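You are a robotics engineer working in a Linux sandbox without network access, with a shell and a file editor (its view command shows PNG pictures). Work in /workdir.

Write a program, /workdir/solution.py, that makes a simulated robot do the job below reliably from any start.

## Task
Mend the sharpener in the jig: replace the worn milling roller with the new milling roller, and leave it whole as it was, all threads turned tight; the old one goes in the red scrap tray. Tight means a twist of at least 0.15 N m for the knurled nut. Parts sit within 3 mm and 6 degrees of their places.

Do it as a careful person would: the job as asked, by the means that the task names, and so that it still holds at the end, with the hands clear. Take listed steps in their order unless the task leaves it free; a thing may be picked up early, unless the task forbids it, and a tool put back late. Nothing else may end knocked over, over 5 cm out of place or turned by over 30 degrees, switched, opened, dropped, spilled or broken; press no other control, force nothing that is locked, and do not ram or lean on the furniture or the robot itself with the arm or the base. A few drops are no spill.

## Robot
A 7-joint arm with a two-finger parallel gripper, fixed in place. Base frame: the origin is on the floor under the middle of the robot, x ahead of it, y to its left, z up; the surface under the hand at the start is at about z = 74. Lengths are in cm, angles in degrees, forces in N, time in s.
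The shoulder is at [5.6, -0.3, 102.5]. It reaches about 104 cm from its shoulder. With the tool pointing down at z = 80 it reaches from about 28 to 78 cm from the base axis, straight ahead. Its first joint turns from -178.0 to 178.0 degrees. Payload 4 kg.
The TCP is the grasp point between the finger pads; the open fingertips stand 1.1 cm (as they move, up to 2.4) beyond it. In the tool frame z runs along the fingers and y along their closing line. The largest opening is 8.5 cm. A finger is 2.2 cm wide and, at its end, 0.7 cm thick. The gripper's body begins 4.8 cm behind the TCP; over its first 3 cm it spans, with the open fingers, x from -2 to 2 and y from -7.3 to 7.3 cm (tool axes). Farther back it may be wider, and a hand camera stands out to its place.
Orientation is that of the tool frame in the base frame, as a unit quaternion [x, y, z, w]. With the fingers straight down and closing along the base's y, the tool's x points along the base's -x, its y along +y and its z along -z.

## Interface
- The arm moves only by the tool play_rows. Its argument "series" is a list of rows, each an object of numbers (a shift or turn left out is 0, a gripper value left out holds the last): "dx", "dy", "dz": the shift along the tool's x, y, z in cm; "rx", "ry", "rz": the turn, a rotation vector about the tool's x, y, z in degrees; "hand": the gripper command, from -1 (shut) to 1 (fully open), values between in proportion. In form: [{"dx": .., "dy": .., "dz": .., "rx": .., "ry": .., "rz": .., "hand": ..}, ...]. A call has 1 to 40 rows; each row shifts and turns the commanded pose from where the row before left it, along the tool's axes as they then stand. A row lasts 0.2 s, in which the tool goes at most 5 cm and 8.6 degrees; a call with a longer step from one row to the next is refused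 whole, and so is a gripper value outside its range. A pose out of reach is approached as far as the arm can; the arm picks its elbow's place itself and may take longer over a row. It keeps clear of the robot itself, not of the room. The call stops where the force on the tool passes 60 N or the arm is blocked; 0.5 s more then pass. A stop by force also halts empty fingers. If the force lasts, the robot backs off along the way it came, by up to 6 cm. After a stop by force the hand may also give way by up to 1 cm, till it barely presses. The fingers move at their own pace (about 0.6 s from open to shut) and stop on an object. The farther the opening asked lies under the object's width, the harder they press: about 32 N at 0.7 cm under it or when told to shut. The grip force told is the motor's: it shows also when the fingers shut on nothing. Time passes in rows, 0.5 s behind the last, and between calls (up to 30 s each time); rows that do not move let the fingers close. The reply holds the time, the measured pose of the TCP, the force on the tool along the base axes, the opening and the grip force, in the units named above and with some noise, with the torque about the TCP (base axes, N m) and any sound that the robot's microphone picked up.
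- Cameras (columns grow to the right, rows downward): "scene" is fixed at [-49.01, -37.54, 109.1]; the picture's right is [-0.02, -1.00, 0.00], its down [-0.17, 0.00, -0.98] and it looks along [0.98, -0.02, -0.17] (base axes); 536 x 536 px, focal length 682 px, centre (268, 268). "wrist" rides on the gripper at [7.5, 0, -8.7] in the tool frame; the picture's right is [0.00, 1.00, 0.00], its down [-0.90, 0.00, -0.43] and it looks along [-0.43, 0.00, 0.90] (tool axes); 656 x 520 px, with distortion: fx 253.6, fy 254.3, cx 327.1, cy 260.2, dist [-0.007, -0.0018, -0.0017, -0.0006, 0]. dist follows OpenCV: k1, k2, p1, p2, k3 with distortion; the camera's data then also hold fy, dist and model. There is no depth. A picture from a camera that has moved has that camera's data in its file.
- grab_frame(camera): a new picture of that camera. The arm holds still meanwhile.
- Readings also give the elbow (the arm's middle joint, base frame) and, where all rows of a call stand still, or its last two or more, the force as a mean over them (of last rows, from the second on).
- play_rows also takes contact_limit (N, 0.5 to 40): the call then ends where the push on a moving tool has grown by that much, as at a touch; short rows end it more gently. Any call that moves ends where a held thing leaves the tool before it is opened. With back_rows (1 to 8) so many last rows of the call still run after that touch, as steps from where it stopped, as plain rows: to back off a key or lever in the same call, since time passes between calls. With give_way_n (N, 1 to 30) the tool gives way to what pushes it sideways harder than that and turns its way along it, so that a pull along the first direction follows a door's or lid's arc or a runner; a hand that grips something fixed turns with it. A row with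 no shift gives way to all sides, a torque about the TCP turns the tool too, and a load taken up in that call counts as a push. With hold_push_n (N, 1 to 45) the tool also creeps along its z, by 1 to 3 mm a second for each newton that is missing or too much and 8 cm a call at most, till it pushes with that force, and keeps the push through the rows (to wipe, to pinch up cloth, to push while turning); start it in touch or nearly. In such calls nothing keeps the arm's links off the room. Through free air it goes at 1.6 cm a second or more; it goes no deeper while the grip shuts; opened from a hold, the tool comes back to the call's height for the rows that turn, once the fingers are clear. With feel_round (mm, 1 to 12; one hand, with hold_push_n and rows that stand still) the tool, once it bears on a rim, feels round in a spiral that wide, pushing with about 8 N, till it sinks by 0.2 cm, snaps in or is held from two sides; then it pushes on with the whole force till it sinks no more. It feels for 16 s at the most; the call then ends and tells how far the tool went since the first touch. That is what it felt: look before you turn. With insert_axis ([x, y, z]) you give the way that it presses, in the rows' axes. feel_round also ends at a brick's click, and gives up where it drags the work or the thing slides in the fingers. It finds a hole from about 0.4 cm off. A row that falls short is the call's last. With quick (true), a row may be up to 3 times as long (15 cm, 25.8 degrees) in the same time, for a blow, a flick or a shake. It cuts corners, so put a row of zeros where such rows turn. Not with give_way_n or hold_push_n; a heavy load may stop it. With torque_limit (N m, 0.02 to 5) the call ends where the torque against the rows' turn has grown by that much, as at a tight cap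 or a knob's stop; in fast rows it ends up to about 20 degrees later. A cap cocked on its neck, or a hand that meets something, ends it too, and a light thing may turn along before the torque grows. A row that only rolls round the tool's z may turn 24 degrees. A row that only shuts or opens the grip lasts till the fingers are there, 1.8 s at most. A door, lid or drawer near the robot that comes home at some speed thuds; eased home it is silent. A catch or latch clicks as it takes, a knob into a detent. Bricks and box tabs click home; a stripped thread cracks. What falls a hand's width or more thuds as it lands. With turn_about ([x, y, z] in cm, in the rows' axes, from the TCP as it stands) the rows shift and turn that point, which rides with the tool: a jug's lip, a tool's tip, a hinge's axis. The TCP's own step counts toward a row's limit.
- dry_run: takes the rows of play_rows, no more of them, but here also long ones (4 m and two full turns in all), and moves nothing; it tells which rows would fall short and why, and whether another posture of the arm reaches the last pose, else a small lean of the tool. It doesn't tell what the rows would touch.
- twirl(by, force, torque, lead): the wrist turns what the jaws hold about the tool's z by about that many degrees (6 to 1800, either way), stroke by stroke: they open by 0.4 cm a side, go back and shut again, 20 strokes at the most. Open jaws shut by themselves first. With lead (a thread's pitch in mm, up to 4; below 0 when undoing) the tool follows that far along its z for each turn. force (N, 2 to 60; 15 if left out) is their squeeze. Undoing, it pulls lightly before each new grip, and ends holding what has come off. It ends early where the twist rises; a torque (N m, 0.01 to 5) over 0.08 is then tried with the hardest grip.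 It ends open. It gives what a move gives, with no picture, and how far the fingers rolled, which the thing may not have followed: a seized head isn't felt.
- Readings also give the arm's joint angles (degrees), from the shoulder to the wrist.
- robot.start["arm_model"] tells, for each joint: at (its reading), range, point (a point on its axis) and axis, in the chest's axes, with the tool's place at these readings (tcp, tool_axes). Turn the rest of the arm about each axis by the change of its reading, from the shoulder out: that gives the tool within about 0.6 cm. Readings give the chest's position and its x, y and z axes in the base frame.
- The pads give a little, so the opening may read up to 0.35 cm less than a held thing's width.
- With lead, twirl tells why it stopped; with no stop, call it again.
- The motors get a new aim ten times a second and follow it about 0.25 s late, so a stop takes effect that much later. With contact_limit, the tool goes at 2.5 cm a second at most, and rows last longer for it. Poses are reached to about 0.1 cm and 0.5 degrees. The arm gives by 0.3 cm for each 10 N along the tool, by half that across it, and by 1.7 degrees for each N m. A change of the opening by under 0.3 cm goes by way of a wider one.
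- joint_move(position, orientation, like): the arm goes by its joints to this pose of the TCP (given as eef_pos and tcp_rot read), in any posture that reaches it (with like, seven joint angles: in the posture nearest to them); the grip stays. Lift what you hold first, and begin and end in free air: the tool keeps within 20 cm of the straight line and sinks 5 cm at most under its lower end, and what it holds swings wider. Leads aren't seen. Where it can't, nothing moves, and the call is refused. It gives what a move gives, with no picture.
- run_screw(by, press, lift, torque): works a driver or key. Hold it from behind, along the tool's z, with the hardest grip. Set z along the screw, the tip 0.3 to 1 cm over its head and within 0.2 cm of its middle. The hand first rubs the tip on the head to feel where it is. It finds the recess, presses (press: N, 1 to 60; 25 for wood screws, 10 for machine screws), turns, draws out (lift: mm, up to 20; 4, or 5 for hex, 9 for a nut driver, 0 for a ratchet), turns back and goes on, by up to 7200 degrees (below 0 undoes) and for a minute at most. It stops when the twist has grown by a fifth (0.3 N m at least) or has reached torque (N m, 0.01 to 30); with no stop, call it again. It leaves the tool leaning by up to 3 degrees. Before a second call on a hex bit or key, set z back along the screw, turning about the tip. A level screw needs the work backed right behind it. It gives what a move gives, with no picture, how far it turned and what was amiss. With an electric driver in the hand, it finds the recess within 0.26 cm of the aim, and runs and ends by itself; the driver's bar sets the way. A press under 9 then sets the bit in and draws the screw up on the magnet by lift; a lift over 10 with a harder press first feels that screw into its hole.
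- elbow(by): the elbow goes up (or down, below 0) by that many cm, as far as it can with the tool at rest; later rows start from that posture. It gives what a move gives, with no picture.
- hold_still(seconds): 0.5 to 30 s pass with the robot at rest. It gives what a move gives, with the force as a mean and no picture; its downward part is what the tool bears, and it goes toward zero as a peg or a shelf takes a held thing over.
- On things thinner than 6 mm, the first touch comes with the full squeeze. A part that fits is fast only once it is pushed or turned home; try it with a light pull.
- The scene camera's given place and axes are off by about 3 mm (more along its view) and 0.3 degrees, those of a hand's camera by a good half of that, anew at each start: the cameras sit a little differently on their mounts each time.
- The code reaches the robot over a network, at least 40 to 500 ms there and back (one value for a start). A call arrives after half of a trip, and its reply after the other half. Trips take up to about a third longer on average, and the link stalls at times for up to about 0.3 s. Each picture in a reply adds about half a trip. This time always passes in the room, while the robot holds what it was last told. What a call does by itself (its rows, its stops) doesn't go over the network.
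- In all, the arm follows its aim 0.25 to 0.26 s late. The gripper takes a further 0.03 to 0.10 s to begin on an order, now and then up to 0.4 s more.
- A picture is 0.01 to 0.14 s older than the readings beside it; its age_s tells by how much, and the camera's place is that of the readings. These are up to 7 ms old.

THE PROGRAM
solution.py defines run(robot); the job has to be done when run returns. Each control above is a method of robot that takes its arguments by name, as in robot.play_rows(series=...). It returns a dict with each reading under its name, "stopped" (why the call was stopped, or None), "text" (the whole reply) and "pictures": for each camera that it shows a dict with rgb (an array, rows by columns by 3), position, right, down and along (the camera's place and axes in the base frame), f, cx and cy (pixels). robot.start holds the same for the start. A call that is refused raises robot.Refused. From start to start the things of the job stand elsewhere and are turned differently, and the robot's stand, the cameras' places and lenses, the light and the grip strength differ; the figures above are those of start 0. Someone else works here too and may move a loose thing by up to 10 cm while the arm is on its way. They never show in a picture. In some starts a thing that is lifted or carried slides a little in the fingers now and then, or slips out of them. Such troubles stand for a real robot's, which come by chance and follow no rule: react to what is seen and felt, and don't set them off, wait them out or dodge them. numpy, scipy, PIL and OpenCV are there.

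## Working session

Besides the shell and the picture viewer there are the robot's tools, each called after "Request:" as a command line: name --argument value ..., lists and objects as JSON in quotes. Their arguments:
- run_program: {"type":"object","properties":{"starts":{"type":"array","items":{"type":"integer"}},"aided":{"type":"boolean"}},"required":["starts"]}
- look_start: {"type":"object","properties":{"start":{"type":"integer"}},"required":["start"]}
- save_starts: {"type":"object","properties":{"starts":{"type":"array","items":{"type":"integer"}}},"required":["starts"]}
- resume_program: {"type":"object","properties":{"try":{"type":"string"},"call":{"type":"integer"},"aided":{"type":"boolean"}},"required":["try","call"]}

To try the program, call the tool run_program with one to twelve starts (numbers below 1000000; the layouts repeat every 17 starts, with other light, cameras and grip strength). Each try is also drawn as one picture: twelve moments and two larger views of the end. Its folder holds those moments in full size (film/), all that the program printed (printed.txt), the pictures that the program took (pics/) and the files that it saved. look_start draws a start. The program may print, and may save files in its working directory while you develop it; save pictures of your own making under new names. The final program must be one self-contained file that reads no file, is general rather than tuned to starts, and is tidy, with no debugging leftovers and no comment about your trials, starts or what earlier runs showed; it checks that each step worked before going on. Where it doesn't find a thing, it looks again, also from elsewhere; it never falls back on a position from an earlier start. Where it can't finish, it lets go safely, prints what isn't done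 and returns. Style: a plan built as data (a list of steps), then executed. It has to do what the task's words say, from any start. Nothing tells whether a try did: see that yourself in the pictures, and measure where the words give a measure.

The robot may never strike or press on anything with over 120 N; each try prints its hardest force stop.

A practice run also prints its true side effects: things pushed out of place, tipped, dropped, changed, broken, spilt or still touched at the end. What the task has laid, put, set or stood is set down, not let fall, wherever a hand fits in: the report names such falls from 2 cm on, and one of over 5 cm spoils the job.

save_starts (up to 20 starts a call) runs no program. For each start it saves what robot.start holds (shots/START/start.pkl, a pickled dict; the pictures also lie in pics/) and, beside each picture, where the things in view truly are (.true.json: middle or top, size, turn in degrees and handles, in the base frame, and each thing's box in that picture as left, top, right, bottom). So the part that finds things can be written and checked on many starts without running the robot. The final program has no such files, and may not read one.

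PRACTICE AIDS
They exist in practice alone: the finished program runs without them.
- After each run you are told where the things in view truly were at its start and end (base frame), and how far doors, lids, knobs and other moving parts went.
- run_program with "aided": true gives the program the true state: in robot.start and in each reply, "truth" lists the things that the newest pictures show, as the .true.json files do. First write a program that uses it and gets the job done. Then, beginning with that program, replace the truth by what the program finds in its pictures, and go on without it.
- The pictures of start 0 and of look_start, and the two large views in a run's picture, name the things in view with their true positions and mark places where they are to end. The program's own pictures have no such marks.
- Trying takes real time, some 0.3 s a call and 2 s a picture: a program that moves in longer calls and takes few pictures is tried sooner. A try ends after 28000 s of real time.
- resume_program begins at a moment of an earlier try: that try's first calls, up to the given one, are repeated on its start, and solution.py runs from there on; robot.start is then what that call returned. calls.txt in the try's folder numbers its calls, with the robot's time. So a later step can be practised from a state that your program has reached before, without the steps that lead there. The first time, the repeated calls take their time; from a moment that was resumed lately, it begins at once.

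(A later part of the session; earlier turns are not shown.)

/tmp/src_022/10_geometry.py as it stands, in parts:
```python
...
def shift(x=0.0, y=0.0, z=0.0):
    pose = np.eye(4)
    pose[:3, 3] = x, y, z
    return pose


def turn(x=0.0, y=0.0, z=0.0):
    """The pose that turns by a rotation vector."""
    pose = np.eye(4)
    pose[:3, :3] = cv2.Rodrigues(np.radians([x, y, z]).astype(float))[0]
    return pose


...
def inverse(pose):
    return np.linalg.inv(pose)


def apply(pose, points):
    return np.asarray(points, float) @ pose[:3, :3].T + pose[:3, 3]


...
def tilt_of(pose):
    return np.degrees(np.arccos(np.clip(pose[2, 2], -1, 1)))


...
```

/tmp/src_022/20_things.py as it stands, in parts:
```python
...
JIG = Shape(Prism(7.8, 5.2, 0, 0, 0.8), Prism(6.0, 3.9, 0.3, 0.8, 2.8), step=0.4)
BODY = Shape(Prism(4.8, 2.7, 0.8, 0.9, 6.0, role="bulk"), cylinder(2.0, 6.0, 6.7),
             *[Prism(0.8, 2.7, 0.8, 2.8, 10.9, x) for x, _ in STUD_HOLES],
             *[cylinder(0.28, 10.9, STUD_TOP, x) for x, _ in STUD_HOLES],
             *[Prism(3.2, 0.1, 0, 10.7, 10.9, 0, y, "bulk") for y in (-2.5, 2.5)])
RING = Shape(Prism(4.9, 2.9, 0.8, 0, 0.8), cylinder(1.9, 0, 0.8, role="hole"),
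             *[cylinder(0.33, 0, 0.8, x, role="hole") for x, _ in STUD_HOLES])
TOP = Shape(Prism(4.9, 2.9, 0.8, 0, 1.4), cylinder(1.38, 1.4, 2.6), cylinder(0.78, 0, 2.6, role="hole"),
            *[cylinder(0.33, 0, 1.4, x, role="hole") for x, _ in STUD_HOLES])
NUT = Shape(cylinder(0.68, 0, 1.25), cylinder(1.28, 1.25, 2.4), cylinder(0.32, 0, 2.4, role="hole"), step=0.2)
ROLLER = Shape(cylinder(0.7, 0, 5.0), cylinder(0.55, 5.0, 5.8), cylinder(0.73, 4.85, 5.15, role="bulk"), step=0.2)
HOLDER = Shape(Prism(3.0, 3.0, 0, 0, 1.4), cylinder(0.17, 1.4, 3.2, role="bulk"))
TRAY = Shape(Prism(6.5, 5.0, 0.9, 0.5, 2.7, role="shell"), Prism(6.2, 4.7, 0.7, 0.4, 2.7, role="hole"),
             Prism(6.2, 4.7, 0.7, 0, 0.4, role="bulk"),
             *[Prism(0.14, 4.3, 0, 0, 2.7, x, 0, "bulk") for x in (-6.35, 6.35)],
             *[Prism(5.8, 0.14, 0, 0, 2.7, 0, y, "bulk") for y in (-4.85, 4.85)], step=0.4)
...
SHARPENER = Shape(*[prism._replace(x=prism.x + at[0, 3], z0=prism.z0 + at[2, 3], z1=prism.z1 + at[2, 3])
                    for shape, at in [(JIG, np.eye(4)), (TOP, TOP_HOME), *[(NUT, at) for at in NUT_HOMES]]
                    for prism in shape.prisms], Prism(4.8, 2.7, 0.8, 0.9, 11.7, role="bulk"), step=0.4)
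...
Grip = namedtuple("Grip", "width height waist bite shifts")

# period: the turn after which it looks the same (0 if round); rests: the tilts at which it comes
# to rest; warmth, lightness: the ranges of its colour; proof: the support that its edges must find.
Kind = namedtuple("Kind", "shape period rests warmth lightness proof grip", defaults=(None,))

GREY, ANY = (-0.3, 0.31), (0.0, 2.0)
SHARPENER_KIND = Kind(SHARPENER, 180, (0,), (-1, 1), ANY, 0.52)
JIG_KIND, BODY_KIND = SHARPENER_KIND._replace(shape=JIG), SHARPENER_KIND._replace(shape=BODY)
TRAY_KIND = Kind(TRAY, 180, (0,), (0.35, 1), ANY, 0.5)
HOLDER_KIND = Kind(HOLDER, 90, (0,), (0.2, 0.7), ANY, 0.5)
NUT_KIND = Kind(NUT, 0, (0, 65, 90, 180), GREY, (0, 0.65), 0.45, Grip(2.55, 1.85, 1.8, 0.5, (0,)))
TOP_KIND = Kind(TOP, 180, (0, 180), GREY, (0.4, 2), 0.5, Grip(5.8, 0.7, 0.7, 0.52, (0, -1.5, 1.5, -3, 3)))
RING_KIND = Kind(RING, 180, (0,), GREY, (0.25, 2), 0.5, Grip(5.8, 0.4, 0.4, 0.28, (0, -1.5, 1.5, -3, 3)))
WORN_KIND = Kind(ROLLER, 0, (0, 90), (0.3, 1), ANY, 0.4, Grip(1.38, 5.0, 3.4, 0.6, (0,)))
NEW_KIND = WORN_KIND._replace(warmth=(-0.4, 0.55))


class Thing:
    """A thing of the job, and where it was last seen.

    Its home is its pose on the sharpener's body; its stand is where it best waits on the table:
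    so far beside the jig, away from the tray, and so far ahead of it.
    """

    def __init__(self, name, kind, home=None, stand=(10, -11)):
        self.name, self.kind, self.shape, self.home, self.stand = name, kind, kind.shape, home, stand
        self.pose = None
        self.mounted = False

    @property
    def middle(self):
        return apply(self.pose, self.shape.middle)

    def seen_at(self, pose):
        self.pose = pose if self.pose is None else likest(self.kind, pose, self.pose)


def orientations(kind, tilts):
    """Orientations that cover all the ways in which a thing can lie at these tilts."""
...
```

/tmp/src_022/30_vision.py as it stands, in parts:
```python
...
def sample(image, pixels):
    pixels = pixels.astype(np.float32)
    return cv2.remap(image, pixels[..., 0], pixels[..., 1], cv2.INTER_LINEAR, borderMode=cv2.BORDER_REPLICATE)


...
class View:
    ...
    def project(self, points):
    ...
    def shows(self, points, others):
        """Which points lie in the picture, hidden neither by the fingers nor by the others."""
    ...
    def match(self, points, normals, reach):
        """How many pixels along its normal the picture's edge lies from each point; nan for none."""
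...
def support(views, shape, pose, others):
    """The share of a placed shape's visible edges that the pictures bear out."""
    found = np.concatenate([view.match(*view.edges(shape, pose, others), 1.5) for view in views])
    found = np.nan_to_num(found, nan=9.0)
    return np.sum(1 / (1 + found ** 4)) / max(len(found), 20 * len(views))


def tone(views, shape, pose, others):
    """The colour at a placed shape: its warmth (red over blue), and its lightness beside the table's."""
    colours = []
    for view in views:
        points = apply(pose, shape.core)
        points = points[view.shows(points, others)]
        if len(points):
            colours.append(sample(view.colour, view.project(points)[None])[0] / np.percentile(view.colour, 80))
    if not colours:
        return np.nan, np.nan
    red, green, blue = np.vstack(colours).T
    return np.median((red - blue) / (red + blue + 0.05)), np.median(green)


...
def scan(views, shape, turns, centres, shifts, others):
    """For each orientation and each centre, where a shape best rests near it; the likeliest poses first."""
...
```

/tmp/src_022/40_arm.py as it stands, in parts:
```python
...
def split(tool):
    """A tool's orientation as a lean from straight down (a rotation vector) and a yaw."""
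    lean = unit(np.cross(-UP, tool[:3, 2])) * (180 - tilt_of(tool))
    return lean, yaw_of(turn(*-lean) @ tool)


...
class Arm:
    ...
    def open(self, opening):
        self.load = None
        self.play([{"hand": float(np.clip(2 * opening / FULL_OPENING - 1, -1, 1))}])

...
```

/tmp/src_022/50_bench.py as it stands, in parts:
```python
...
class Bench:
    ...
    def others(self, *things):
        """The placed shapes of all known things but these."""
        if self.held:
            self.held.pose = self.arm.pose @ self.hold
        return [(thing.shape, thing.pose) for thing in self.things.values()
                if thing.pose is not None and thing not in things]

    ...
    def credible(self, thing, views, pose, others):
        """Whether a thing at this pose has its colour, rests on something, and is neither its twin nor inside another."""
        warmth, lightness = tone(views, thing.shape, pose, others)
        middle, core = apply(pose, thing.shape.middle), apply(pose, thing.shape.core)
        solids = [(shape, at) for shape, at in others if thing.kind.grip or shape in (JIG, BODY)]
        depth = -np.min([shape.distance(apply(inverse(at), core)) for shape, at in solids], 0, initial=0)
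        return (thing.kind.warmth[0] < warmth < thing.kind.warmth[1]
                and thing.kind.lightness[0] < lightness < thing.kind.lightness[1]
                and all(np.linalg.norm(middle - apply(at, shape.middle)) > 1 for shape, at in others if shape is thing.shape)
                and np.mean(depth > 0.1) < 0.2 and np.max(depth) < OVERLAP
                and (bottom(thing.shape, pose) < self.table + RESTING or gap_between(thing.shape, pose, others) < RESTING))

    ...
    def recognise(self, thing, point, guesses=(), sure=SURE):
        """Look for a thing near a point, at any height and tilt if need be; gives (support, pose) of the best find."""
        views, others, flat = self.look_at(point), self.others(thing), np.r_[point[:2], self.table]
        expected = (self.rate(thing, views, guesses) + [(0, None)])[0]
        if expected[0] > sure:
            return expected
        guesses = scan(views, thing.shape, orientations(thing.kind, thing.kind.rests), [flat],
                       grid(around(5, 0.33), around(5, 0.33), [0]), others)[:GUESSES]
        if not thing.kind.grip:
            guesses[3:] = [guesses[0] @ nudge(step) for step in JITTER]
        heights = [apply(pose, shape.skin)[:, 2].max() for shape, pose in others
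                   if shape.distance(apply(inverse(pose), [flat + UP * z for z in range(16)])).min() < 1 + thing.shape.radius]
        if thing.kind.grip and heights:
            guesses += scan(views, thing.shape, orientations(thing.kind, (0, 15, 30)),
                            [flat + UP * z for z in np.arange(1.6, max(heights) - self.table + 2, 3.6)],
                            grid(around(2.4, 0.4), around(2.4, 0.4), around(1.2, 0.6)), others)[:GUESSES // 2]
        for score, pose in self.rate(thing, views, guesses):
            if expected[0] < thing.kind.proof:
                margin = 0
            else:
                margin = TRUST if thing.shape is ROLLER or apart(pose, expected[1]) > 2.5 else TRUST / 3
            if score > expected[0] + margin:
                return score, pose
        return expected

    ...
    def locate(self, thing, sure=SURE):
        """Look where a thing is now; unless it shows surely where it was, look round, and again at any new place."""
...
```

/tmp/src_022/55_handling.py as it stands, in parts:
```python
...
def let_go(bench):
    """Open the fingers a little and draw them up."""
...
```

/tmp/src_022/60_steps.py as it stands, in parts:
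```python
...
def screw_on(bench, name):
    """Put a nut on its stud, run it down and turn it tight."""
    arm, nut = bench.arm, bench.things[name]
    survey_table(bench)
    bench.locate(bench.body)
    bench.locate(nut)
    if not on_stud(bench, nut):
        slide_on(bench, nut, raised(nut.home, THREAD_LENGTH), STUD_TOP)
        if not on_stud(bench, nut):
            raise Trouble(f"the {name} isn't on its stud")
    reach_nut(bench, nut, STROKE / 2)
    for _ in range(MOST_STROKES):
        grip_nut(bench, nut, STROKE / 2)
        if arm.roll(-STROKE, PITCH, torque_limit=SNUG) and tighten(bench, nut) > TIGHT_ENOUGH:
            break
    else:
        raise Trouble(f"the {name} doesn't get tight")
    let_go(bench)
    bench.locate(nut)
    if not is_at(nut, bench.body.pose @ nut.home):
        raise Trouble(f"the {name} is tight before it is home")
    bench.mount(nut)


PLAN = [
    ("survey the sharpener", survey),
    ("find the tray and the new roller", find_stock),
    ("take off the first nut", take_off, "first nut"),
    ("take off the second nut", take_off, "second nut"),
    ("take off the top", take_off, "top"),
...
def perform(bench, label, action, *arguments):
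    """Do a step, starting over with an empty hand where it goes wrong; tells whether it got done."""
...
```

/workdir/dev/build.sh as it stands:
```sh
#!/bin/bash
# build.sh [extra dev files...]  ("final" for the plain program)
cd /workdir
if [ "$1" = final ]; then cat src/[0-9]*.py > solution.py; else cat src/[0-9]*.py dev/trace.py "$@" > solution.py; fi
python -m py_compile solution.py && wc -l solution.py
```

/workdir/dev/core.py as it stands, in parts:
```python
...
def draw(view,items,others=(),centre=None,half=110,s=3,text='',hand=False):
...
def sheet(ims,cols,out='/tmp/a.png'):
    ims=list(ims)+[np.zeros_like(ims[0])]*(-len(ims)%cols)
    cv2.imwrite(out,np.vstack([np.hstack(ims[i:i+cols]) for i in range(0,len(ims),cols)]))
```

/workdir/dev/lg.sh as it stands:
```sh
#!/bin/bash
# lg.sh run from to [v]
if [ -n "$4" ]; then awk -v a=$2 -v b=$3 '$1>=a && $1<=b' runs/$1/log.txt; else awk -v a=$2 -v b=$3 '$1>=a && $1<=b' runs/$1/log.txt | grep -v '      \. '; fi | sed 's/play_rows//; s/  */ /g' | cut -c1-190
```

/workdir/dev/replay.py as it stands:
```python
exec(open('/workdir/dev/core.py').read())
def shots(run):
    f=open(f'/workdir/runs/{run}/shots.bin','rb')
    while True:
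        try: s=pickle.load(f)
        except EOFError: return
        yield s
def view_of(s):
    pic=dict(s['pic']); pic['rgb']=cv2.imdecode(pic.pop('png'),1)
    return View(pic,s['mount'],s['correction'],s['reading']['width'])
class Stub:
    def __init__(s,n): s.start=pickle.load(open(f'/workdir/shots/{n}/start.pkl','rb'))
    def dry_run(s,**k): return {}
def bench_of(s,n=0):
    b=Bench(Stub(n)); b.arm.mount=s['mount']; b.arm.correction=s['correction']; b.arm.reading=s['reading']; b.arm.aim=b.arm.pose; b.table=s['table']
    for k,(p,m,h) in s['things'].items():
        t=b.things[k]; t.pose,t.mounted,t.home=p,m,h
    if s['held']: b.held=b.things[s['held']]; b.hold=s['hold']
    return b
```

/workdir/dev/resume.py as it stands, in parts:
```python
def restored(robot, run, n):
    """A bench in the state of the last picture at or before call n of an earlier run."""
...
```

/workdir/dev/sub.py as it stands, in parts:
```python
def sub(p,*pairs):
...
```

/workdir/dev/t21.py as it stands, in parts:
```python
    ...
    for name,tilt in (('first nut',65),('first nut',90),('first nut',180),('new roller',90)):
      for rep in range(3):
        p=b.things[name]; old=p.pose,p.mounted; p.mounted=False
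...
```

```bash
cd /workdir; for s in 1 2 13; do n=$(grep "DROP worn" runs/022_start$s/log.txt | tail -1 | awk '{print $1}'); echo "--- $s"; dev/lg.sh 022_start$s $n $((n+90)) | grep -v -E "push|scrap tray|examine" | cut -c1-170 | head -32; done; n=$(grep "DROP ring" runs/022_start8/log.txt | tail -1 | awk '{print $1}'); dev/lg.sh 022_start8 $n $((n+30)) | cut -c1-170 | head
```

```text
--- 1
 318 699.0 DROP worn roller at [ 5.74 1.04 15.14]
 320 701.4 !! put Trouble('dropped')
 320 701.4 ===== put the worn roller in the tray
 332 724.2 rate worn roller 2 views 1 guesses []
 332 724.2 rate worn roller 2 views 30 guesses [0.45 0.44 0.43 0.38] [ 38.67 -47.14 75.82] t28.6 y3.3 tone [0.51 0.18] ERR [-1.73 0.55 -1.23] true tilt 0
 332 724.2 recognise worn roller 0.45 [ 38.67 -47.14 75.82] t28.6 y3.3 ERR [-1.73 0.55 -1.23] true tilt 0 cpu 7.4
 332 724.2 SEARCH worn roller [ 39.75 -46.56 92.11]
 334 734.5 rate worn roller 1 views 60 guesses [0.56 0.4 0.31 0.26] [ 39.55 -61.08 74.73] t90.0 y133.2 tone [0.81 0.12] ERR [ -2.27 -16.57 -4.87] true tilt 0
 338 752.1 rate worn roller 2 views 1 guesses [0.17] [ 37.29 -63.02 74.73] t90.0 y-43.1 tone [0.53 0.29] ERR [ -0.43 -14.4 -4.87] true tilt 0
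 338 752.1 rate worn roller 2 views 30 guesses [0.36 0.3 0.27 0.26] [ 39.25 -60.39 75.25] t8.9 y1.7 tone [0.7 0.2] ERR [ -0.77 -13.58 -1.48] true tilt 0
 338 752.1 recognise worn roller 0.36 [ 39.25 -60.39 75.25] t8.9 y1.7 ERR [ -0.77 -13.58 -1.48] true tilt 0 cpu 6.9
 342 765.8 rate worn roller 2 views 0 guesses []
 342 765.8 rate worn roller 2 views 30 guesses []
 342 765.8 recognise worn roller 0.00 cpu 6.7
 346 780.8 rate worn roller 2 views 0 guesses []
 346 780.8 rate worn roller 2 views 30 guesses [0.47 0.4 0.4 0.32] [ 24.34 -56.09 79.6 ] t7.6 y0.2 tone [0.5 0.83] ERR [-15.57 -9.27 2.87] true tilt 0
 346 780.8 recognise worn roller 0.47 [ 24.34 -56.09 79.6 ] t7.6 y0.2 ERR [-15.57 -9.27 2.87] true tilt 0 cpu 7.5
 350 794.4 rate worn roller 2 views 0 guesses []
 350 794.4 rate worn roller 2 views 30 guesses [0.43 0.42 0.4 0.36] [ 26.05 -60.17 74.73] t90.0 y134.0 tone [0.81 0.02] ERR [-11.57 -11.65 -4.87] true tilt 0
 350 794.4 recognise worn roller 0.43 [ 26.05 -60.17 74.73] t90.0 y134.0 ERR [-11.57 -11.65 -4.87] true tilt 0 cpu 7.4
 352 804.9 rate worn roller 1 views 60 guesses [0.22 0.19] [ 32.66 -56.4 74.73] t90.0 y-70.4 tone [0.88 0.05] ERR [ -9.78 -10.88 -4.87] true tilt 0
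 354 816.8 rate worn roller 1 views 60 guesses [0.51 0.5 0.49 0.34] [ 39.46 -60.87 74.73] t90.0 y135.0 tone [0.82 0.11] ERR [ -2.29 -16.43 -4.87] true tilt 0
 358 834.5 rate worn roller 2 views 1 guesses [0.45] [ 37.75 -40.78 74. ] t0.0 y0.4 tone [0.44 0.82] ERR [-1.95 5.72 -2.7 ] true tilt 0
 358 834.5 rate worn roller 2 views 30 guesses []
 358 834.5 recognise worn roller 0.45 [ 37.75 -40.78 74. ] t0.0 y0.4 ERR [-1.95 5.72 -2.7 ] true tilt 0 cpu 5.8
 362 847.9 rate worn roller 2 views 1 guesses [0.28] [ 72.91 -17.43 74.73] t90.0 y-44.9 tone [0.4 1.02] ERR [31.16 27.01 -4.87] true tilt 0
 362 847.9 rate worn roller 2 views 20 guesses [0.29 0.29 0.29 0.28] [ 72.78 -16.66 74.73] t90.0 y-45.1 tone [0.45 1.01] ERR [31.02 27.8 -4.87] true tilt 0
 362 847.9 recognise worn roller 0.29 [ 72.78 -16.66 74.73] t90.0 y-45.1 ERR [31.02 27.8 -4.87] true tilt 0 cpu 4.8
 364 856.5 rate worn roller 1 views 60 guesses [0.45 0.34 0.3 0.28] [ 29.1 -65.07 74.73] t90.0 y42.3 tone [0.77 0.16] ERR [-12.56 -16.42 -4.87] true tilt 0
 368 872.5 rate worn roller 2 views 1 guesses [0.44] [ 29.11 -65.16 75.34] t96.9 y53.9 tone [0.41 0.12] ERR [-12.66 -16.66 -4.61] true tilt 0
 368 872.5 rate worn roller 2 views 30 guesses [0.52 0.47 0.47 0.45] [ 30.08 -66.13 74.73] t90.0 y45.7 tone [0.46 0.1 ] ERR [-11.7 -17.61 -4.87] true tilt 0
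 368 872.5 recognise worn roller 0.44 [ 29.11 -65.16 75.34] t96.9 y53.9 ERR [-12.66 -16.66 -4.61] true tilt 0 cpu 6.2
--- 2
 328 685.9 DROP worn roller at [8.32 1.91 7.99]
 330 687.9 !! put Trouble('dropped')
 330 687.9 ===== put the worn roller in the tray
 343 709.5 rate worn roller 2 views 1 guesses []
 343 709.5 rate worn roller 2 views 30 guesses [0.58 0.56 0.49 0.45] [ 36.27 -57.33 74.08] t7.2 y-1.8 tone [0.72 0.29] ERR [1.18 1.03 0.55] true tilt 48
 343 709.5 recognise worn roller 0.58 [ 36.27 -57.33 74.08] t7.2 y-1.8 ERR [1.18 1.03 0.55] true tilt 48 cpu 6.9
 347 721.8 rate worn roller 2 views 1 guesses [0.54] [ 36.36 -57.26 74.08] t7.7 y-70.9 tone [0.61 0.32] ERR [1.21 1.06 0.56] true tilt 48
 347 721.8 rate worn roller 2 views 30 guesses [0.6 0.51 0.5 0.47] [ 36.53 -57.22 74.46] t33.8 y-6.4 tone [0.76 0.27] ERR [0.33 0.21 0.47] true tilt 48
 347 721.8 recognise worn roller 0.54 [ 36.36 -57.26 74.08] t7.7 y-70.9 ERR [1.21 1.06 0.56] true tilt 48 cpu 7.1
 348 721.8 plan worn roller t8 13 goals t0 [ 36.42 -57.68 80.89] lean 7 twist 158 cpu 0.0
 348 721.8 PICK worn roller
 352 739.5 rate worn roller 3 views 1 guesses [0.44] [ 36.42 -57.29 74.54] t8.2 y-77.9 tone [0.52 0.36] ERR [1.22 0.99 1.02] true tilt 48
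 352 739.5 !! pick Trouble('the worn roller is no longer where it was')
 352 739.5 ===== put the worn roller in the tray
 365 763.1 rate worn roller 2 views 1 guesses [0.54] [ 36.38 -57.23 74.29] t8.1 y-82.0 tone [0.6 0.32] ERR [1.22 1.06 0.76] true tilt 48
 365 763.1 rate worn roller 2 views 30 guesses [0.64 0.63 0.62 0.45] [ 36.46 -57.23 74.3 ] t26.2 y-5.8 tone [0.75 0.27] ERR [0.47 0.46 0.5 ] true tilt 48
 365 763.1 recognise worn roller 0.54 [ 36.38 -57.23 74.29] t8.1 y-82.0 ERR [1.22 1.06 0.76] true tilt 48 cpu 6.6
 366 763.1 plan worn roller t8 13 goals t0 [ 36.42 -57.71 81.09] lean 7 twist 156 cpu 0.1
 366 763.1 PICK worn roller
 371 780.5 rate worn roller 3 views 1 guesses [0.42] [ 36.41 -57.26 74.59] t8.4 y-84.9 tone [0.52 0.35] ERR [1.22 1.02 1.06] true tilt 48
 371 780.5 !! pick Trouble('the worn roller is no longer where it was')
 371 780.5 ===== put the worn roller in the tray
 384 804.4 rate worn roller 2 views 1 guesses [0.53] [ 36.45 -57.23 74.5 ] t10.6 y-87.8 tone [0.62 0.32] ERR [1.16 0.94 0.95] true tilt 48
 384 804.4 rate worn roller 2 views 30 guesses [0.6 0.6 0.55 0.55] [ 36.47 -57.22 74.51] t18.0 y-0.2 tone [0.72 0.3 ] ERR [0.89 0.66 0.86] true tilt 48
 384 804.4 recognise worn roller 0.53 [ 36.45 -57.23 74.5 ] t10.6 y-87.8 ERR [1.16 0.94 0.95] true tilt 48 cpu 7.1
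 385 804.4 plan worn roller t11 13 goals t0 [ 36.32 -57.99 81.27] lean 4 twist 141 cpu 0.0
 385 804.4 PICK worn roller
 390 821.7 rate worn roller 3 views 1 guesses [0.48] [ 36.38 -57.31 74.39] t9.8 y-100.3 tone [0.7 0.31] ERR [1.07 0.9 0.85] true tilt 48
 394 826.8 !! pick Trouble("the fingers didn't close on the part")
 394 826.8 ===== put the worn roller in the tray
 407 851.7 rate worn roller 2 views 1 guesses [0.52] [ 36.45 -57.24 74.59] t10.3 y-97.2 tone [0.63 0.32] ERR [1.13 0.96 1.04] true tilt 48
 407 851.7 rate worn roller 2 views 30 guesses [0.61 0.6 0.58 0.53] [ 36.5 -57.19 74.42] t34.1 y-1.7 tone [0.76 0.26] ERR [0.29 0.24 0.43] true tilt 48
--- 13
 255 578.5 DROP worn roller at [9.22 2.17 7.38]
 257 580.6 !! put Trouble('dropped')
 257 580.6 ===== put the worn roller in the tray
 270 603.2 rate worn roller 2 views 1 guesses []
 270 603.2 rate worn roller 2 views 30 guesses [0.83 0.83 0.82 0.53] [ 41.94 -60.29 74.01] t0.0 y-1.3 tone [0.73 0.22] ERR [-0.06 0.01 0.01] true tilt 0
 270 603.2 recognise worn roller 0.83 [ 41.94 -60.29 74.01] t0.0 y-1.3 ERR [-0.06 0.01 0.01] true tilt 0 cpu 6.5
 274 615.3 rate worn roller 2 views 1 guesses [0.79] [ 41.93 -60.31 74.01] t0.0 y-103.6 tone [0.73 0.19] ERR [-0.07 -0.01 0.01] true tilt 0
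 274 615.3 recognise worn roller 0.79 [ 41.93 -60.31 74.01] t0.0 y-103.6 ERR [-0.07 -0.01 0.01] true tilt 0 cpu 0.2
 275 615.3 plan worn roller t0 13 goals t0 [ 41. -60.3 80.63] lean 30 twist -109 cpu 0.2
 275 615.3 PICK worn roller
 279 628.8 rate worn roller 3 views 1 guesses [0.73] [ 41.94 -60.31 74.01] t0.0 y121.4 tone [0.78 0.13] ERR [-0.06 -0.01 0.01] true tilt 0
 284 636.4 ===== put the worn roller in the tray
 297 657.9 rate worn roller 2 views 1 guesses []
 297 657.9 rate worn roller 2 views 30 guesses [0.78 0.59 0.58 0.56] [ 42.25 -64.67 74.74] t90.0 y109.2 tone [0.81 0.2 ] ERR [-0.02 0.08 0.04] true tilt 90
 297 657.9 recognise worn roller 0.78 [ 42.25 -64.67 74.74] t90.0 y109.2 ERR [-0.02 0.08 0.04] true tilt 90 cpu 5.7
 301 668.9 rate worn roller 2 views 1 guesses [0.35] [ 42.87 -64.15 74.73] t90.0 y-76.0 tone [0.79 0.21] ERR [0.69 0.35 0.03] true tilt 90
 301 668.9 rate worn roller 2 views 30 guesses [0.59 0.58 0.58 0.57] [ 42.97 -64.42 74.73] t90.0 y-71.0 tone [0.77 0.21] ERR [0.71 0.32 0.03] true tilt 90
 301 668.9 recognise worn roller 0.59 [ 42.97 -64.42 74.73] t90.0 y-71.0 ERR [0.71 0.32 0.03] true tilt 90 cpu 6.8
 301 668.9 plan worn roller t90 13 goals t0 None cpu 0.0
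 301 668.9 plan worn roller t90 4 goals t0 None cpu 0.0
 302 668.9 plan worn roller t90 1 goals t0 [ 42.06 -40.01 76.75] lean 30 twist 73 cpu 0.0
 303 668.9 plan worn roller t90 1 goals t0 [ 39.88 -41.87 76.75] lean 30 twist -73 cpu 0.0
 304 668.9 plan worn roller t90 1 goals t0 [ 42.38 -40.68 76.75] lean 30 twist 47 cpu 0.1
 304 668.9 plan worn roller t90 1 goals t0 None cpu 0.3
 305 668.9 plan worn roller t90 1 goals t0 [ 37.92 -44.38 76.75] lean 30 twist 73 cpu 0.0
 305 668.9 plan worn roller t90 4 goals t90 None cpu 0.0
 305 668.9 DRAG worn roller [ 42.97 -64.42 74.73] t90.0 y-161.0
 305 668.9 !! drag Trouble("the worn roller can't be got at where it lies")
 305 668.9 ===== put the worn roller in the tray
 315 699.1 rate worn roller 2 views 1 guesses [0.55] [ 42.96 -64.45 74.73] t90.0 y109.0 tone [0.77 0.2 ] ERR [0.7 0.29 0.03] true tilt 90
 315 699.1 rate worn roller 2 views 30 guesses [0.82 0.8 0.8 0.55] [ 42.28 -64.69 74.74] t90.0 y109.4 tone [0.81 0.19] ERR [0.02 0.07 0.04] true tilt 90
 315 699.1 recognise worn roller 0.82 [ 42.28 -64.69 74.74] t90.0 y109.4 ERR [0.02 0.07 0.04] true tilt 90 cpu 6.5
 215 493.7 DROP ring gear at [-5.96 -2.09 15.4 ]
 217 495.9 !! put Trouble('dropped')
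 217 495.9 ===== take off the ring gear
 225 509.0 rate ring gear 2 views 1 guesses []
 225 509.0 rate ring gear 2 views 30 guesses [0.25 0.21] [ 38.28 -50.29 74. ] t0.0 y95.7 tone [0.06 0.78] ERR [-0.82 -8.29 -0.9 ] true tilt 161 dyaw 88.7
 225 509.0 recognise ring gear 0.25 [ 38.28 -50.29 74. ] t0.0 y95.7 ERR [-0.82 -8.29 -0.9 ] true tilt 161 dyaw 88.7 cpu 22.3
 225 509.0 SEARCH ring gear [ 38.76 -50.04 89.81]
 227 534.1 rate ring gear 1 views 60 guesses [0.46 0.27 0.26 0.26] [ 20.54 -30.57 74. ] t0.0 y57.8 tone [0.1 0.41] ERR [-18.56 11.43 -0.9 ] true tilt 161 dyaw 50.8
 231 547.4 rate ring gear 2 views 1 guesses []
 231 547.4 rate ring gear 2 views 20 guesses [0.15 0.15 0.14 0.13] [ 17.15 -26.18 75. ] t12.4 y23.2 tone [0.12 0.38] ERR [-22.01 15.88 0.09] true tilt 161 dyaw 16.2
```

```bash
cd /workdir; cat > dev/t23.py <<'E'
exec(open('/workdir/dev/replay.py').read())
NM={'n':'new milling roller','w':'worn milling roller','r':'ring gear','t':'sharpener top','k':'knurled nut'}
ims=[]
for a in sys.argv[1:]:
    run,lo,hi,name=a.split(':')
    for s in shots(run):
        if s['cam']=='wrist' and int(lo)<=s['n']<=int(hi):
            ts=[t for t in s['truth'] or [] if t['name']==NM[name]]
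            if ts:
                v=view_of(s); print(run,s['n'],ts[0]['centre'],ts[0].get('tilt'),apply(inverse(s['things']['jig'][0]),ts[0]['centre']))
                ims.append(draw(v,[],centre=ts[0]['centre'],half=70,s=2,text='%s %d'%(run[-7:],s['n'])))
        if s['n']>int(hi): break
sheet(ims[:20],5)
E
python dev/t23.py 022_start8:219:228:r 022_start1:328:334:w 022_start2:340:353:w 022_start13:294:302:w
```

```text
022_start8 221 [39.1, -42.0, 75.3] 161 [-11.89  -7.51   1.3 ]
022_start8 223 [39.1, -42.0, 75.3] 161 [-11.89  -7.51   1.3 ]
022_start8 225 [39.1, -42.0, 75.3] 161 [-11.89  -7.51   1.3 ]
022_start8 227 [39.1, -42.0, 75.3] 161 [-11.89  -7.51   1.3 ]
022_start1 328 [39.7, -46.5, 79.6] 0 [5.78 0.98 5.6 ]
022_start1 330 [39.7, -46.5, 79.6] 0 [5.78 0.98 5.6 ]
022_start1 332 [39.7, -46.5, 79.6] 0 [5.78 0.98 5.6 ]
022_start1 334 [39.7, -46.5, 79.6] 0 [5.78 0.98 5.6 ]
022_start2 341 [35.2, -58.7, 76.4] 48 [12.69  1.4   2.41]
022_start2 343 [35.2, -58.7, 76.4] 48 [12.69  1.4   2.41]
022_start2 345 [35.2, -58.7, 76.4] 48 [12.69  1.4   2.41]
022_start2 347 [35.2, -58.7, 76.4] 48 [12.69  1.4   2.41]
022_start2 352 [35.2, -58.7, 76.4] 48 [12.69  1.4   2.41]
022_start13 295 [45.0, -63.8, 74.7] 90 [9.33 7.   0.69]
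022_start13 297 [45.0, -63.8, 74.7] 90 [9.33 7.   0.69]
022_start13 299 [45.0, -63.8, 74.7] 90 [9.33 7.   0.69]
022_start13 301 [45.0, -63.8, 74.7] 90 [9.33 7.   0.69]
```

View /tmp/a.png

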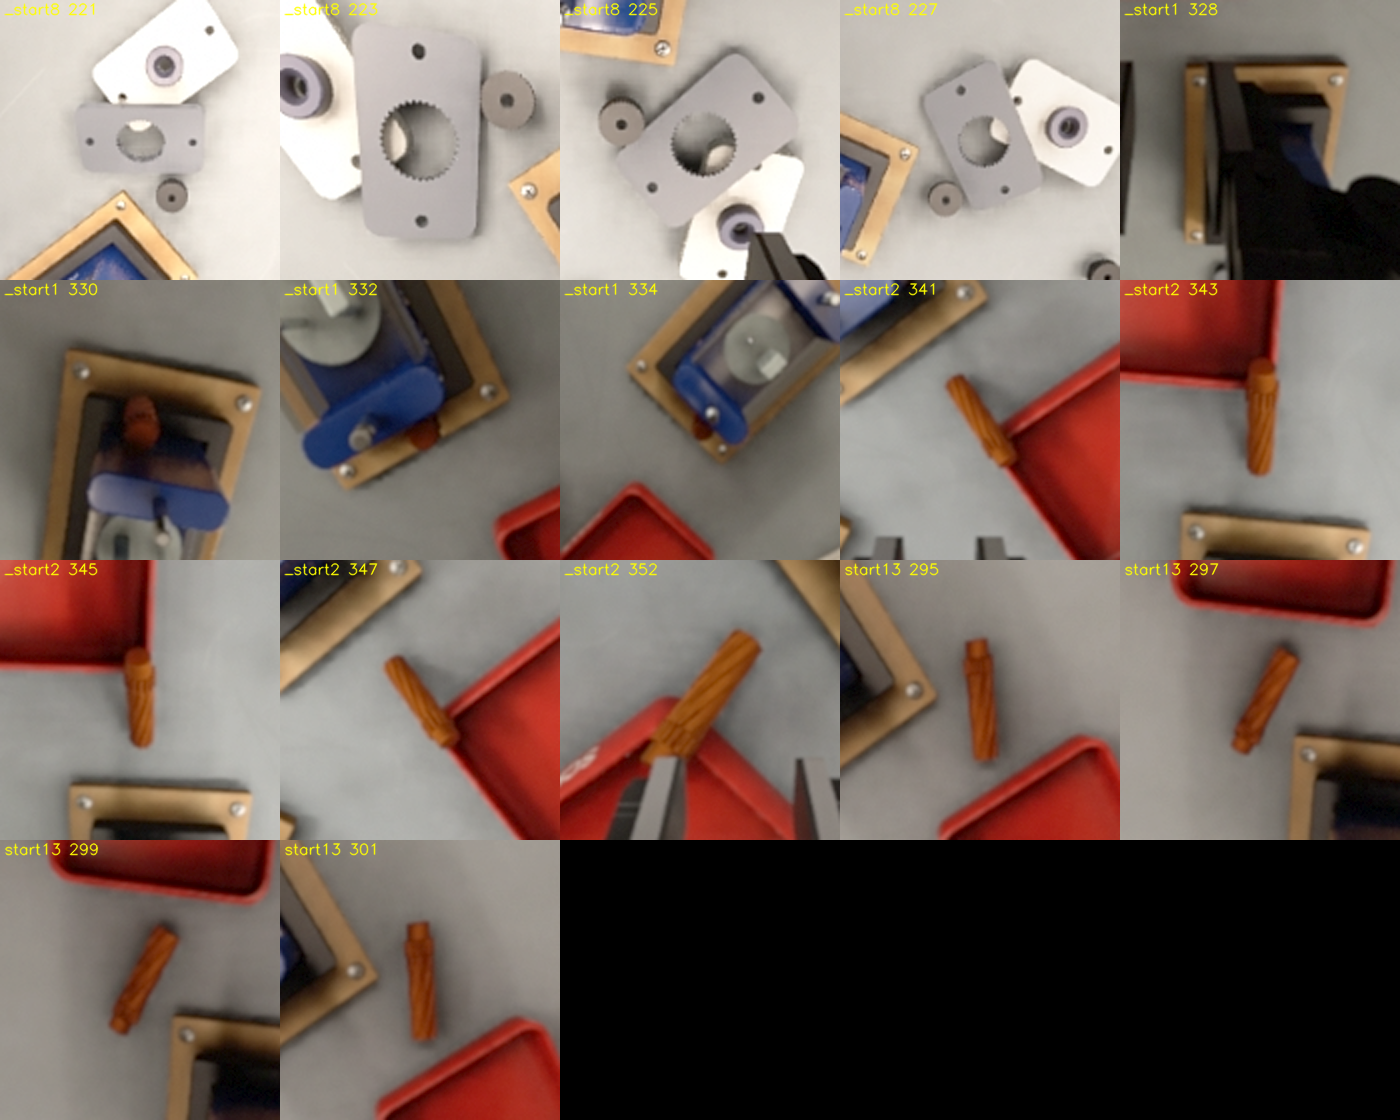

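```bash
cd /workdir; cat > dev/t24.py <<'E'
exec(open('/workdir/dev/replay.py').read())
import re
def tone3(views, shape, pose, others):
    colours = []
    for view in views:
        points = apply(pose, shape.core); points = points[view.shows(points, others)]
        if len(points): colours.append(sample(view.colour, view.project(points)[None])[0] / np.percentile(view.colour, 80))
    if not colours: return np.full(3,np.nan)
    r,g,b=np.vstack(colours).T
    return np.array([np.median((r-b)/(r+b+.05)),np.median(g),np.median((g-b)/(r+b+.05))])
for run in sys.argv[1:]:
    want={}
    for l in open(f'/workdir/runs/{run}/log.txt'):
        m=re.match(r'\s*(\d+)\s+\S+\s+recognise (worn roller|scrap tray|roller holder) (\S+) \[(.*?)\] t(\S+) y(\S+) (?:ERR \[(.*?)\])?',l)
        if m: want[int(m[1])]=(m[2],float(m[3]),np.array(m[4].split(),float),float(m[5]),float(m[6]),np.linalg.norm(np.array(m[7].split(),float)) if m[7] else -1)
    last=[]; out=[]
    for s in shots(run):
        if s['cam']=='wrist': last=(last+[s])[-2:]
        if s['n'] in want:
            name,sc,p,t,y,e=want[s['n']]; b=bench_of(s,int(run.split('start')[1])%17); th=b.things[name]; views=[view_of(x) for x in last]
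            if t>1 and abs(t-90)>1: continue
            pose=shift(*p)@turn(z=y) if t<1 else None
            if pose is None:
                c=[shift(*p)@turn(z=a)@turn(y=90) for a in range(0,360,4)]; pose=max(c,key=lambda q:support(views,th.shape,q,b.others(th)))
            print(run,s['n'],name,'%.2f t%d err %.1f'%(sc,t,e),tone3(views,th.shape,pose,b.others(th)),flush=True)
E
(python dev/t24.py 021_start{17,18,19,20,21,22,23,24,25,26,27,28} >/tmp/o1 2>&1 & python dev/t24.py 022_start{0,1,2,3,6,11,13,15,16} >/tmp/o2 2>&1; wait); cat /tmp/o1 /tmp/o2 > /tmp/o; python - <<'E'
import re,numpy as np
R={}
for l in open('/tmp/o'):
    m=re.match(r'\S+ \d+ (\w+ \w+) (\S+) t(\d+) err (\S+) \[(.*)\]',l)
    if not m: print(l.strip()); continue
    v=np.array(m[5].split(),float); k=(m[1],float(m[4])<1.5)
    R.setdefault(k,[]).append(v)
    if not k[1]: print(l.strip())
for k,v in R.items(): print(k,len(v),np.nanpercentile(v,[0,10,50,90,100],axis=0).round(2).T.tolist())
E
```

```text
022_start1 350 worn roller 0.43 t90 err 17.1 [0.81 0.02 0.02]
022_start1 358 worn roller 0.45 t0 err 6.6 [0.44 0.82 0.22]
022_start1 362 worn roller 0.29 t90 err 41.9 [0.37 1.01 0.26]
022_start1 378 worn roller 0.27 t90 err 73.2 [0.37 1.09 0.27]
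022_start1 400 worn roller 0.44 t90 err 17.5 [0.79 0.02 0.02]
('scrap tray', True) 104 [[0.4, 0.52, 0.64, 0.72, 0.79], [0.09, 0.13, 0.2, 0.31, 0.43], [0.03, 0.04, 0.05, 0.06, 0.2]]
('roller holder', True) 39 [[0.32, 0.35, 0.39, 0.45, 0.5], [0.92, 0.92, 0.97, 1.0, 1.04], [0.17, 0.18, 0.2, 0.22, 0.24]]
('worn roller', True) 48 [[0.73, 0.78, 0.84, 0.86, 0.87], [0.08, 0.16, 0.2, 0.26, 0.28], [0.11, 0.15, 0.19, 0.21, 0.23]]
('worn roller', False) 5 [[0.37, 0.37, 0.44, 0.8, 0.81], [0.02, 0.02, 0.82, 1.06, 1.09], [0.02, 0.02, 0.22, 0.27, 0.27]]
```

```bash
cd /workdir; python - <<'E'
exec(open('/workdir/dev/sub.py').read())
sub('20_things.py',
(("# period: the turn after","\n\nclass Thing"),
'''# period: the turn after which it looks the same (0 if round); rests: the tilts at which it comes
# to rest; proof: the support that its edges must find.
Kind = namedtuple("Kind", "shape period rests colour proof grip", defaults=(None,))

# The ranges of a thing's colour.
Colour = namedtuple("Colour", "warmth yellowness lightness", defaults=[(-9, 9)] * 3)

GREY = (-0.3, 0.31)
NUT_GRIP, ROLLER_GRIP = Grip(2.55, 1.85, 1.8, 0.5, (0,)), Grip(1.38, 5.0, 3.4, 0.6, (0,))
TOP_GRIP = Grip(5.8, 0.7, 1.25, 0.52, (0, -1.5, 1.5, -3, 3))
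RING_GRIP = TOP_GRIP._replace(height=0.4, waist=0.4, bite=0.28)

SHARPENER_KIND = Kind(SHARPENER, 180, (0,), Colour(), 0.52)
JIG_KIND, BODY_KIND = SHARPENER_KIND._replace(shape=JIG), SHARPENER_KIND._replace(shape=BODY)
TRAY_KIND = Kind(TRAY, 180, (0,), Colour((0.35, 1), yellowness=(-1, 0.14)), 0.5)
HOLDER_KIND = Kind(HOLDER, 90, (0,), Colour((0.2, 0.7)), 0.5)
NUT_KIND = Kind(NUT, 0, (0, 65, 90, 180), Colour(GREY, lightness=(0, 0.65)), 0.45, NUT_GRIP)
TOP_KIND = Kind(TOP, 180, (0, 90, 180), Colour(GREY, lightness=(0.4, 2)), 0.5, TOP_GRIP)
RING_KIND = Kind(RING, 180, (0,), Colour(GREY, lightness=(0.25, 2)), 0.5, RING_GRIP)
WORN_KIND = Kind(ROLLER, 0, (0, 90), Colour((0.5, 1), yellowness=(0.06, 1)), 0.4, ROLLER_GRIP)
NEW_KIND = WORN_KIND._replace(colour=Colour((-0.4, 0.55)))
'''))
sub('30_vision.py',
('''"""The colour at a placed shape: its warmth (red over blue), and its lightness beside the table's."""''',
 '''"""The colour at a placed shape: red over blue, green over blue, and its lightness beside the table's."""'''),
("        return np.nan, np.nan\n","        return np.full(3, np.nan)\n"),
("    return np.median((red - blue) / (red + blue + 0.05)), np.median(green)\n",
 "    return np.median([*([red, green] - blue) / (red + blue + 0.05), green], axis=1)\n"))
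sub('50_bench.py',
("        warmth, lightness = tone(views, thing.shape, pose, others)\n","        colour = tone(views, thing.shape, pose, others)\n"),
("""        return (thing.kind.warmth[0] < warmth < thing.kind.warmth[1]
                and thing.kind.lightness[0] < lightness < thing.kind.lightness[1]
""","""        return (all(low < value < high for value, (low, high) in zip(colour, thing.kind.colour))
"""),
("""            guesses += scan(views, thing.shape, orientations(thing.kind, (0, 15, 30)),""",
 """            guesses += scan(views, thing.shape, orientations(thing.kind, range(0, 31 if thing.kind.period else 61, 15)),"""),
("""            if expected[0] < thing.kind.proof:
                margin = 0""","""            if expected[0] < thing.kind.proof or min(abs(np.array(thing.kind.rests) - tilt_of(expected[1]))) > 3:
                margin = 0"""))
E
sed -i "s/for name,tilt in (('first nut',65).*:/for name,tilt in (('top',180),):/; s/for rep in range(3)/for rep in range(2)/" dev/t21.py
(timeout 500 python dev/t21.py 0 4 16 > /tmp/o1 2>&1 & timeout 500  python dev/t21.py 6 11 12 > /tmp/o2 2>&1; wait); cat /tmp/o1 /tmp/o2
```

```text
0 top 180 [-5. -9.] (15, -118)->(15, -79) t180 | (60, -123)->(30, -67) t90 | (45, 59)->(45, -131) t0 13.9
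0 top 180 [  2. -13.] (45, -73)->(45, 118) t90 | (45, 62)->(45, -131) t0 7.8
4 top 180 [-23. -12.] (30, -148)->(60, -61) t90 | (45, 66)->(45, 112) t0 1.4
4 top 180 [-20.  -1.] (60, -92)->(30, -72) t90 | (45, 66)->(45, 112) t0 1.7
16 top 180 [-12.   2.] (15, 76)->(15, -81) t180 | (60, -117)->(30, -74) t90 | (45, 68)->(45, 111) t0 4.9
16 top 180 [-21.   1.] (60, 82)->(30, -74) t90 | (45, 68)->(45, -114) t0 1.8
6 top 180 [-8. -8.] (30, -129)->(60, 117) t90 | (45, 67)->(45, 100) t0 8.2
6 top 180 [ -4. -12.] (60, -94)->(30, -73) t90 | (45, 67)->(45, 100) t0 8.5
11 top 180 [-24.   4.] (30, -122)->(60, 121) t90 | (45, 64)->(45, 108) t0 6.6
11 top 180 [-23. -10.] (30, -2)->(60, 121) t90 | (45, 64)->(45, 108) t0 5.5
12 top 180 [ -5. -12.] (30, 111)->(60, 119) t90 | (45, 66)->(45, 116) t0 2.0
12 top 180 [-20.  -6.] (30, 129)->(60, 120) t90 | (45, 66)->(45, 116) t0 1.2
```

```bash
cd /workdir; python - <<'E'
exec(open('/workdir/dev/sub.py').read())
sub('50_bench.py',("tilt_of(expected[1]))) > 3:","tilt_of(expected[1]))) > 5:"))
sub('60_steps.py',("""    let_go(bench)
    bench.locate(nut)
""","""    let_go(bench)
    bench.locate(nut, sure=nut.kind.proof)
"""))
E
cat dev/resume.py; ls /tmp/*.py 2>/dev/null; grep -n "" runs/022_start4/calls.txt | sed -n '333,338p'
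```

```text
def restored(robot, run, n):
    """A bench in the state of the last picture at or before call n of an earlier run."""
    f = open(f'/workdir/runs/{run}/shots.bin', 'rb'); last = None; views = []
    while True:
        try: s = _pickle.load(f)
        except EOFError: break
        if s['n'] > n: break
        last = s; views.append(s)
    layout = int(run.split('start')[1])
    first = _pickle.load(open(f'/workdir/shots/{layout}/start.pkl', 'rb'))
    robot = _Robot(robot); robot.start = first
    b = Bench(robot); s = last
    b.arm.mount, b.arm.correction, b.table = s['mount'], s['correction'], s['table']
    b.arm.reading = robot.hold_still(seconds=0.5); b.arm.aim = b.arm.pose
    for k, (p, m, h) in s['things'].items():
        t = b.things[k]; t.pose, t.mounted, t.home = p, m, h
    if s['held']: take_hold(b, b.things[s['held']], s['hold'])
    return b
def guarded(f):
    def run(robot):
        try: f(robot)
        except Exception:
            _log(_tb.format_exc()); print(_tb.format_exc()[-900:])
    return run
/tmp/e2.py
/tmp/ed.py
/tmp/t.py
/tmp/x.py
333:333 826.0 s play_rows
334:334 827.0 s play_rows
335:335 828.1 s play_rows
336:336 830.4 s play_rows
337:337 831.9 s play_rows
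338:338 835.6 s play_rows
```

```bash
cd /workdir; cat > /tmp/r1.py <<'E'
CASES = {'022_start4': (343, 4, 5), '022_start14': (311, 4, 5), '022_start2': (343, 7, 8), '022_start1': (332, 7, 8)}
@guarded
def run(robot):
    for name, (n, first, last) in CASES.items():
        t = [float(l.split()[1]) for l in open(f'/workdir/runs/{name}/calls.txt') if l.split()[0] == str(n)][0]
        if abs(t - robot.start.get('time_s', -1)) < 1.0 or abs(t - robot.hold_still(seconds=0.5)['time_s']) < 6: break
    print(name)
    b = restored(robot, name, n)
    for step in PLAN[first:last]: print(step[0], perform(b, *step))
E
dev/build.sh dev/resume.py /tmp/r1.py; for c in 4:343 14:311 2:343 1:332; do grep "^${c#*:} " runs/022_start${c%:*}/calls.txt; done
```

```text
1693 solution.py
343 843.4 s grab_frame
311 762.5 s grab_frame
343 709.6 s grab_frame
332 724.4 s grab_frame
```

Request:
resume_program --try "022_start4" --call 343 --aided true

```text
start 4: the program ran to its end; ended at 1136 s after 121 calls; force stops 0; side effects: none; picture: runs/023_start4/film.png
truly, at the start (base frame, cm): new milling roller middle [22.7, -56.8, 78.3], turned -100.0 degrees; ring gear middle [39.6, -52.3, 85.3], turned -135.0 degrees; sharpener top middle [39.6, -52.3, 87.0], turned -135.0 degrees; knurled nut middle [42.4, -49.5, 88.3], turned -135.0 degrees; knurled nut middle [36.8, -55.1, 88.3], turned -135.0 degrees; worn milling roller middle [38.8, -51.5, 83.6], turned -135.0 degrees; red scrap tray top [29.7, -70.7, 74.4], turned -135.0 degrees
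truly, at the end (base frame, cm): new milling roller middle [22.7, -56.8, 78.3], turned -100.0 degrees; ring gear middle [39.5, -52.3, 85.3], turned -135.0 degrees; sharpener top middle [51.0, -41.1, 75.3], turned 45.0 degrees; knurled nut middle [52.4, -28.2, 75.2], turned -45.0 degrees; knurled nut middle [56.5, -32.5, 75.2], turned 17.0 degrees; worn milling roller middle [38.8, -51.6, 83.6], turned -135.0 degrees; red scrap tray top [29.7, -70.7, 74.4], turned -135.0 degrees; sharpener body middle [39.6, -52.3, 81.5], turned -135.0 degrees; leaflet middle [61.5, -57.4, 87.3], turned -131.0 degrees; roller holder middle [22.7, -56.8, 75.6], turned -100.0 degrees; scrap tray middle [29.7, -70.7, 75.4], turned -135.0 degrees
022_start4
take off the top: the top doesn't stay on the table
take off the top True
```

Request:
resume_program --try "022_start14" --call 311 --aided true

```text
start 14: the program ran to its end; ended at 885 s after 62 calls; force stops 0; side effects: none; picture: runs/024_start14/film.png
truly, at the start (base frame, cm): new milling roller middle [34.8, -36.4, 78.3], turned -160.0 degrees; ring gear middle [50.2, -41.7, 85.3], turned -135.0 degrees; sharpener top middle [50.2, -41.7, 87.0], turned -135.0 degrees; knurled nut middle [53.0, -38.9, 88.3], turned -135.0 degrees; knurled nut middle [47.4, -44.5, 88.3], turned -135.0 degrees; worn milling roller middle [49.4, -40.9, 83.6], turned -135.0 degrees; red scrap tray top [40.3, -60.1, 74.4], turned -135.0 degrees; roller holder middle [34.8, -36.4, 75.6], turned -160.0 degrees; sharpener body middle [50.2, -41.7, 81.5], turned -135.0 degrees
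truly, at the end (base frame, cm): new milling roller middle [34.8, -36.4, 78.3], turned -160.0 degrees; ring gear middle [50.2, -41.8, 85.3], turned -135.0 degrees; sharpener top middle [52.9, -21.9, 75.3], turned -135.0 degrees; knurled nut middle [62.9, -17.6, 75.2], turned 18.0 degrees; knurled nut middle [67.1, -21.8, 75.2], turned 34.0 degrees; worn milling roller middle [49.4, -41.0, 83.6], turned -135.0 degrees; red scrap tray top [40.3, -60.1, 74.4], turned -135.0 degrees; sharpener body middle [50.2, -41.7, 81.5], turned -135.0 degrees; roller holder middle [34.8, -36.4, 75.6], turned -160.0 degrees; scrap tray middle [40.3, -60.1, 75.4], turned -135.0 degrees
022_start14
take off the top True
```

Request:
resume_program --try "022_start2" --call 343 --aided true

```text
start 2: the program ran to its end; ended at 881 s after 74 calls; force stops 0; side effects: none; picture: runs/025_start2/film.png
truly, at the start (base frame, cm): new milling roller middle [24.7, -48.4, 78.3], turned -110.0 degrees; ring gear middle [43.1, -48.8, 85.3], turned -135.0 degrees; sharpener top middle [43.1, -48.8, 87.0], turned -135.0 degrees; knurled nut middle [46.0, -46.0, 88.3], turned -135.0 degrees; knurled nut middle [40.3, -51.6, 88.3], turned -135.0 degrees; worn milling roller middle [42.4, -48.0, 83.6], turned -135.0 degrees; red scrap tray top [33.2, -67.2, 74.4], turned -135.0 degrees; roller holder middle [24.7, -48.4, 75.6], turned -110.0 degrees
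truly, at the end (base frame, cm): new milling roller middle [24.7, -48.4, 78.3], turned -110.0 degrees; ring gear middle [49.6, -36.6, 74.4], turned -132.0 degrees; sharpener top middle [47.3, -30.2, 75.3], turned -134.0 degrees; knurled nut middle [60.1, -28.8, 75.2], turned 49.0 degrees; knurled nut middle [57.3, -39.8, 75.2], turned -177.0 degrees; worn milling roller middle [32.9, -67.4, 77.3], turned -129.0 degrees; red scrap tray top [33.0, -67.4, 74.4], turned -133.0 degrees; scrap tray middle [33.0, -67.4, 75.4], turned -133.0 degrees; sharpener body middle [43.1, -48.8, 81.5], turned -134.0 degrees; roller holder middle [24.7, -48.4, 75.6], turned -110.0 degrees; leaflet middle [64.4, -74.0, 87.3], turned -132.0 degrees
022_start2
put the worn roller in the tray True
```

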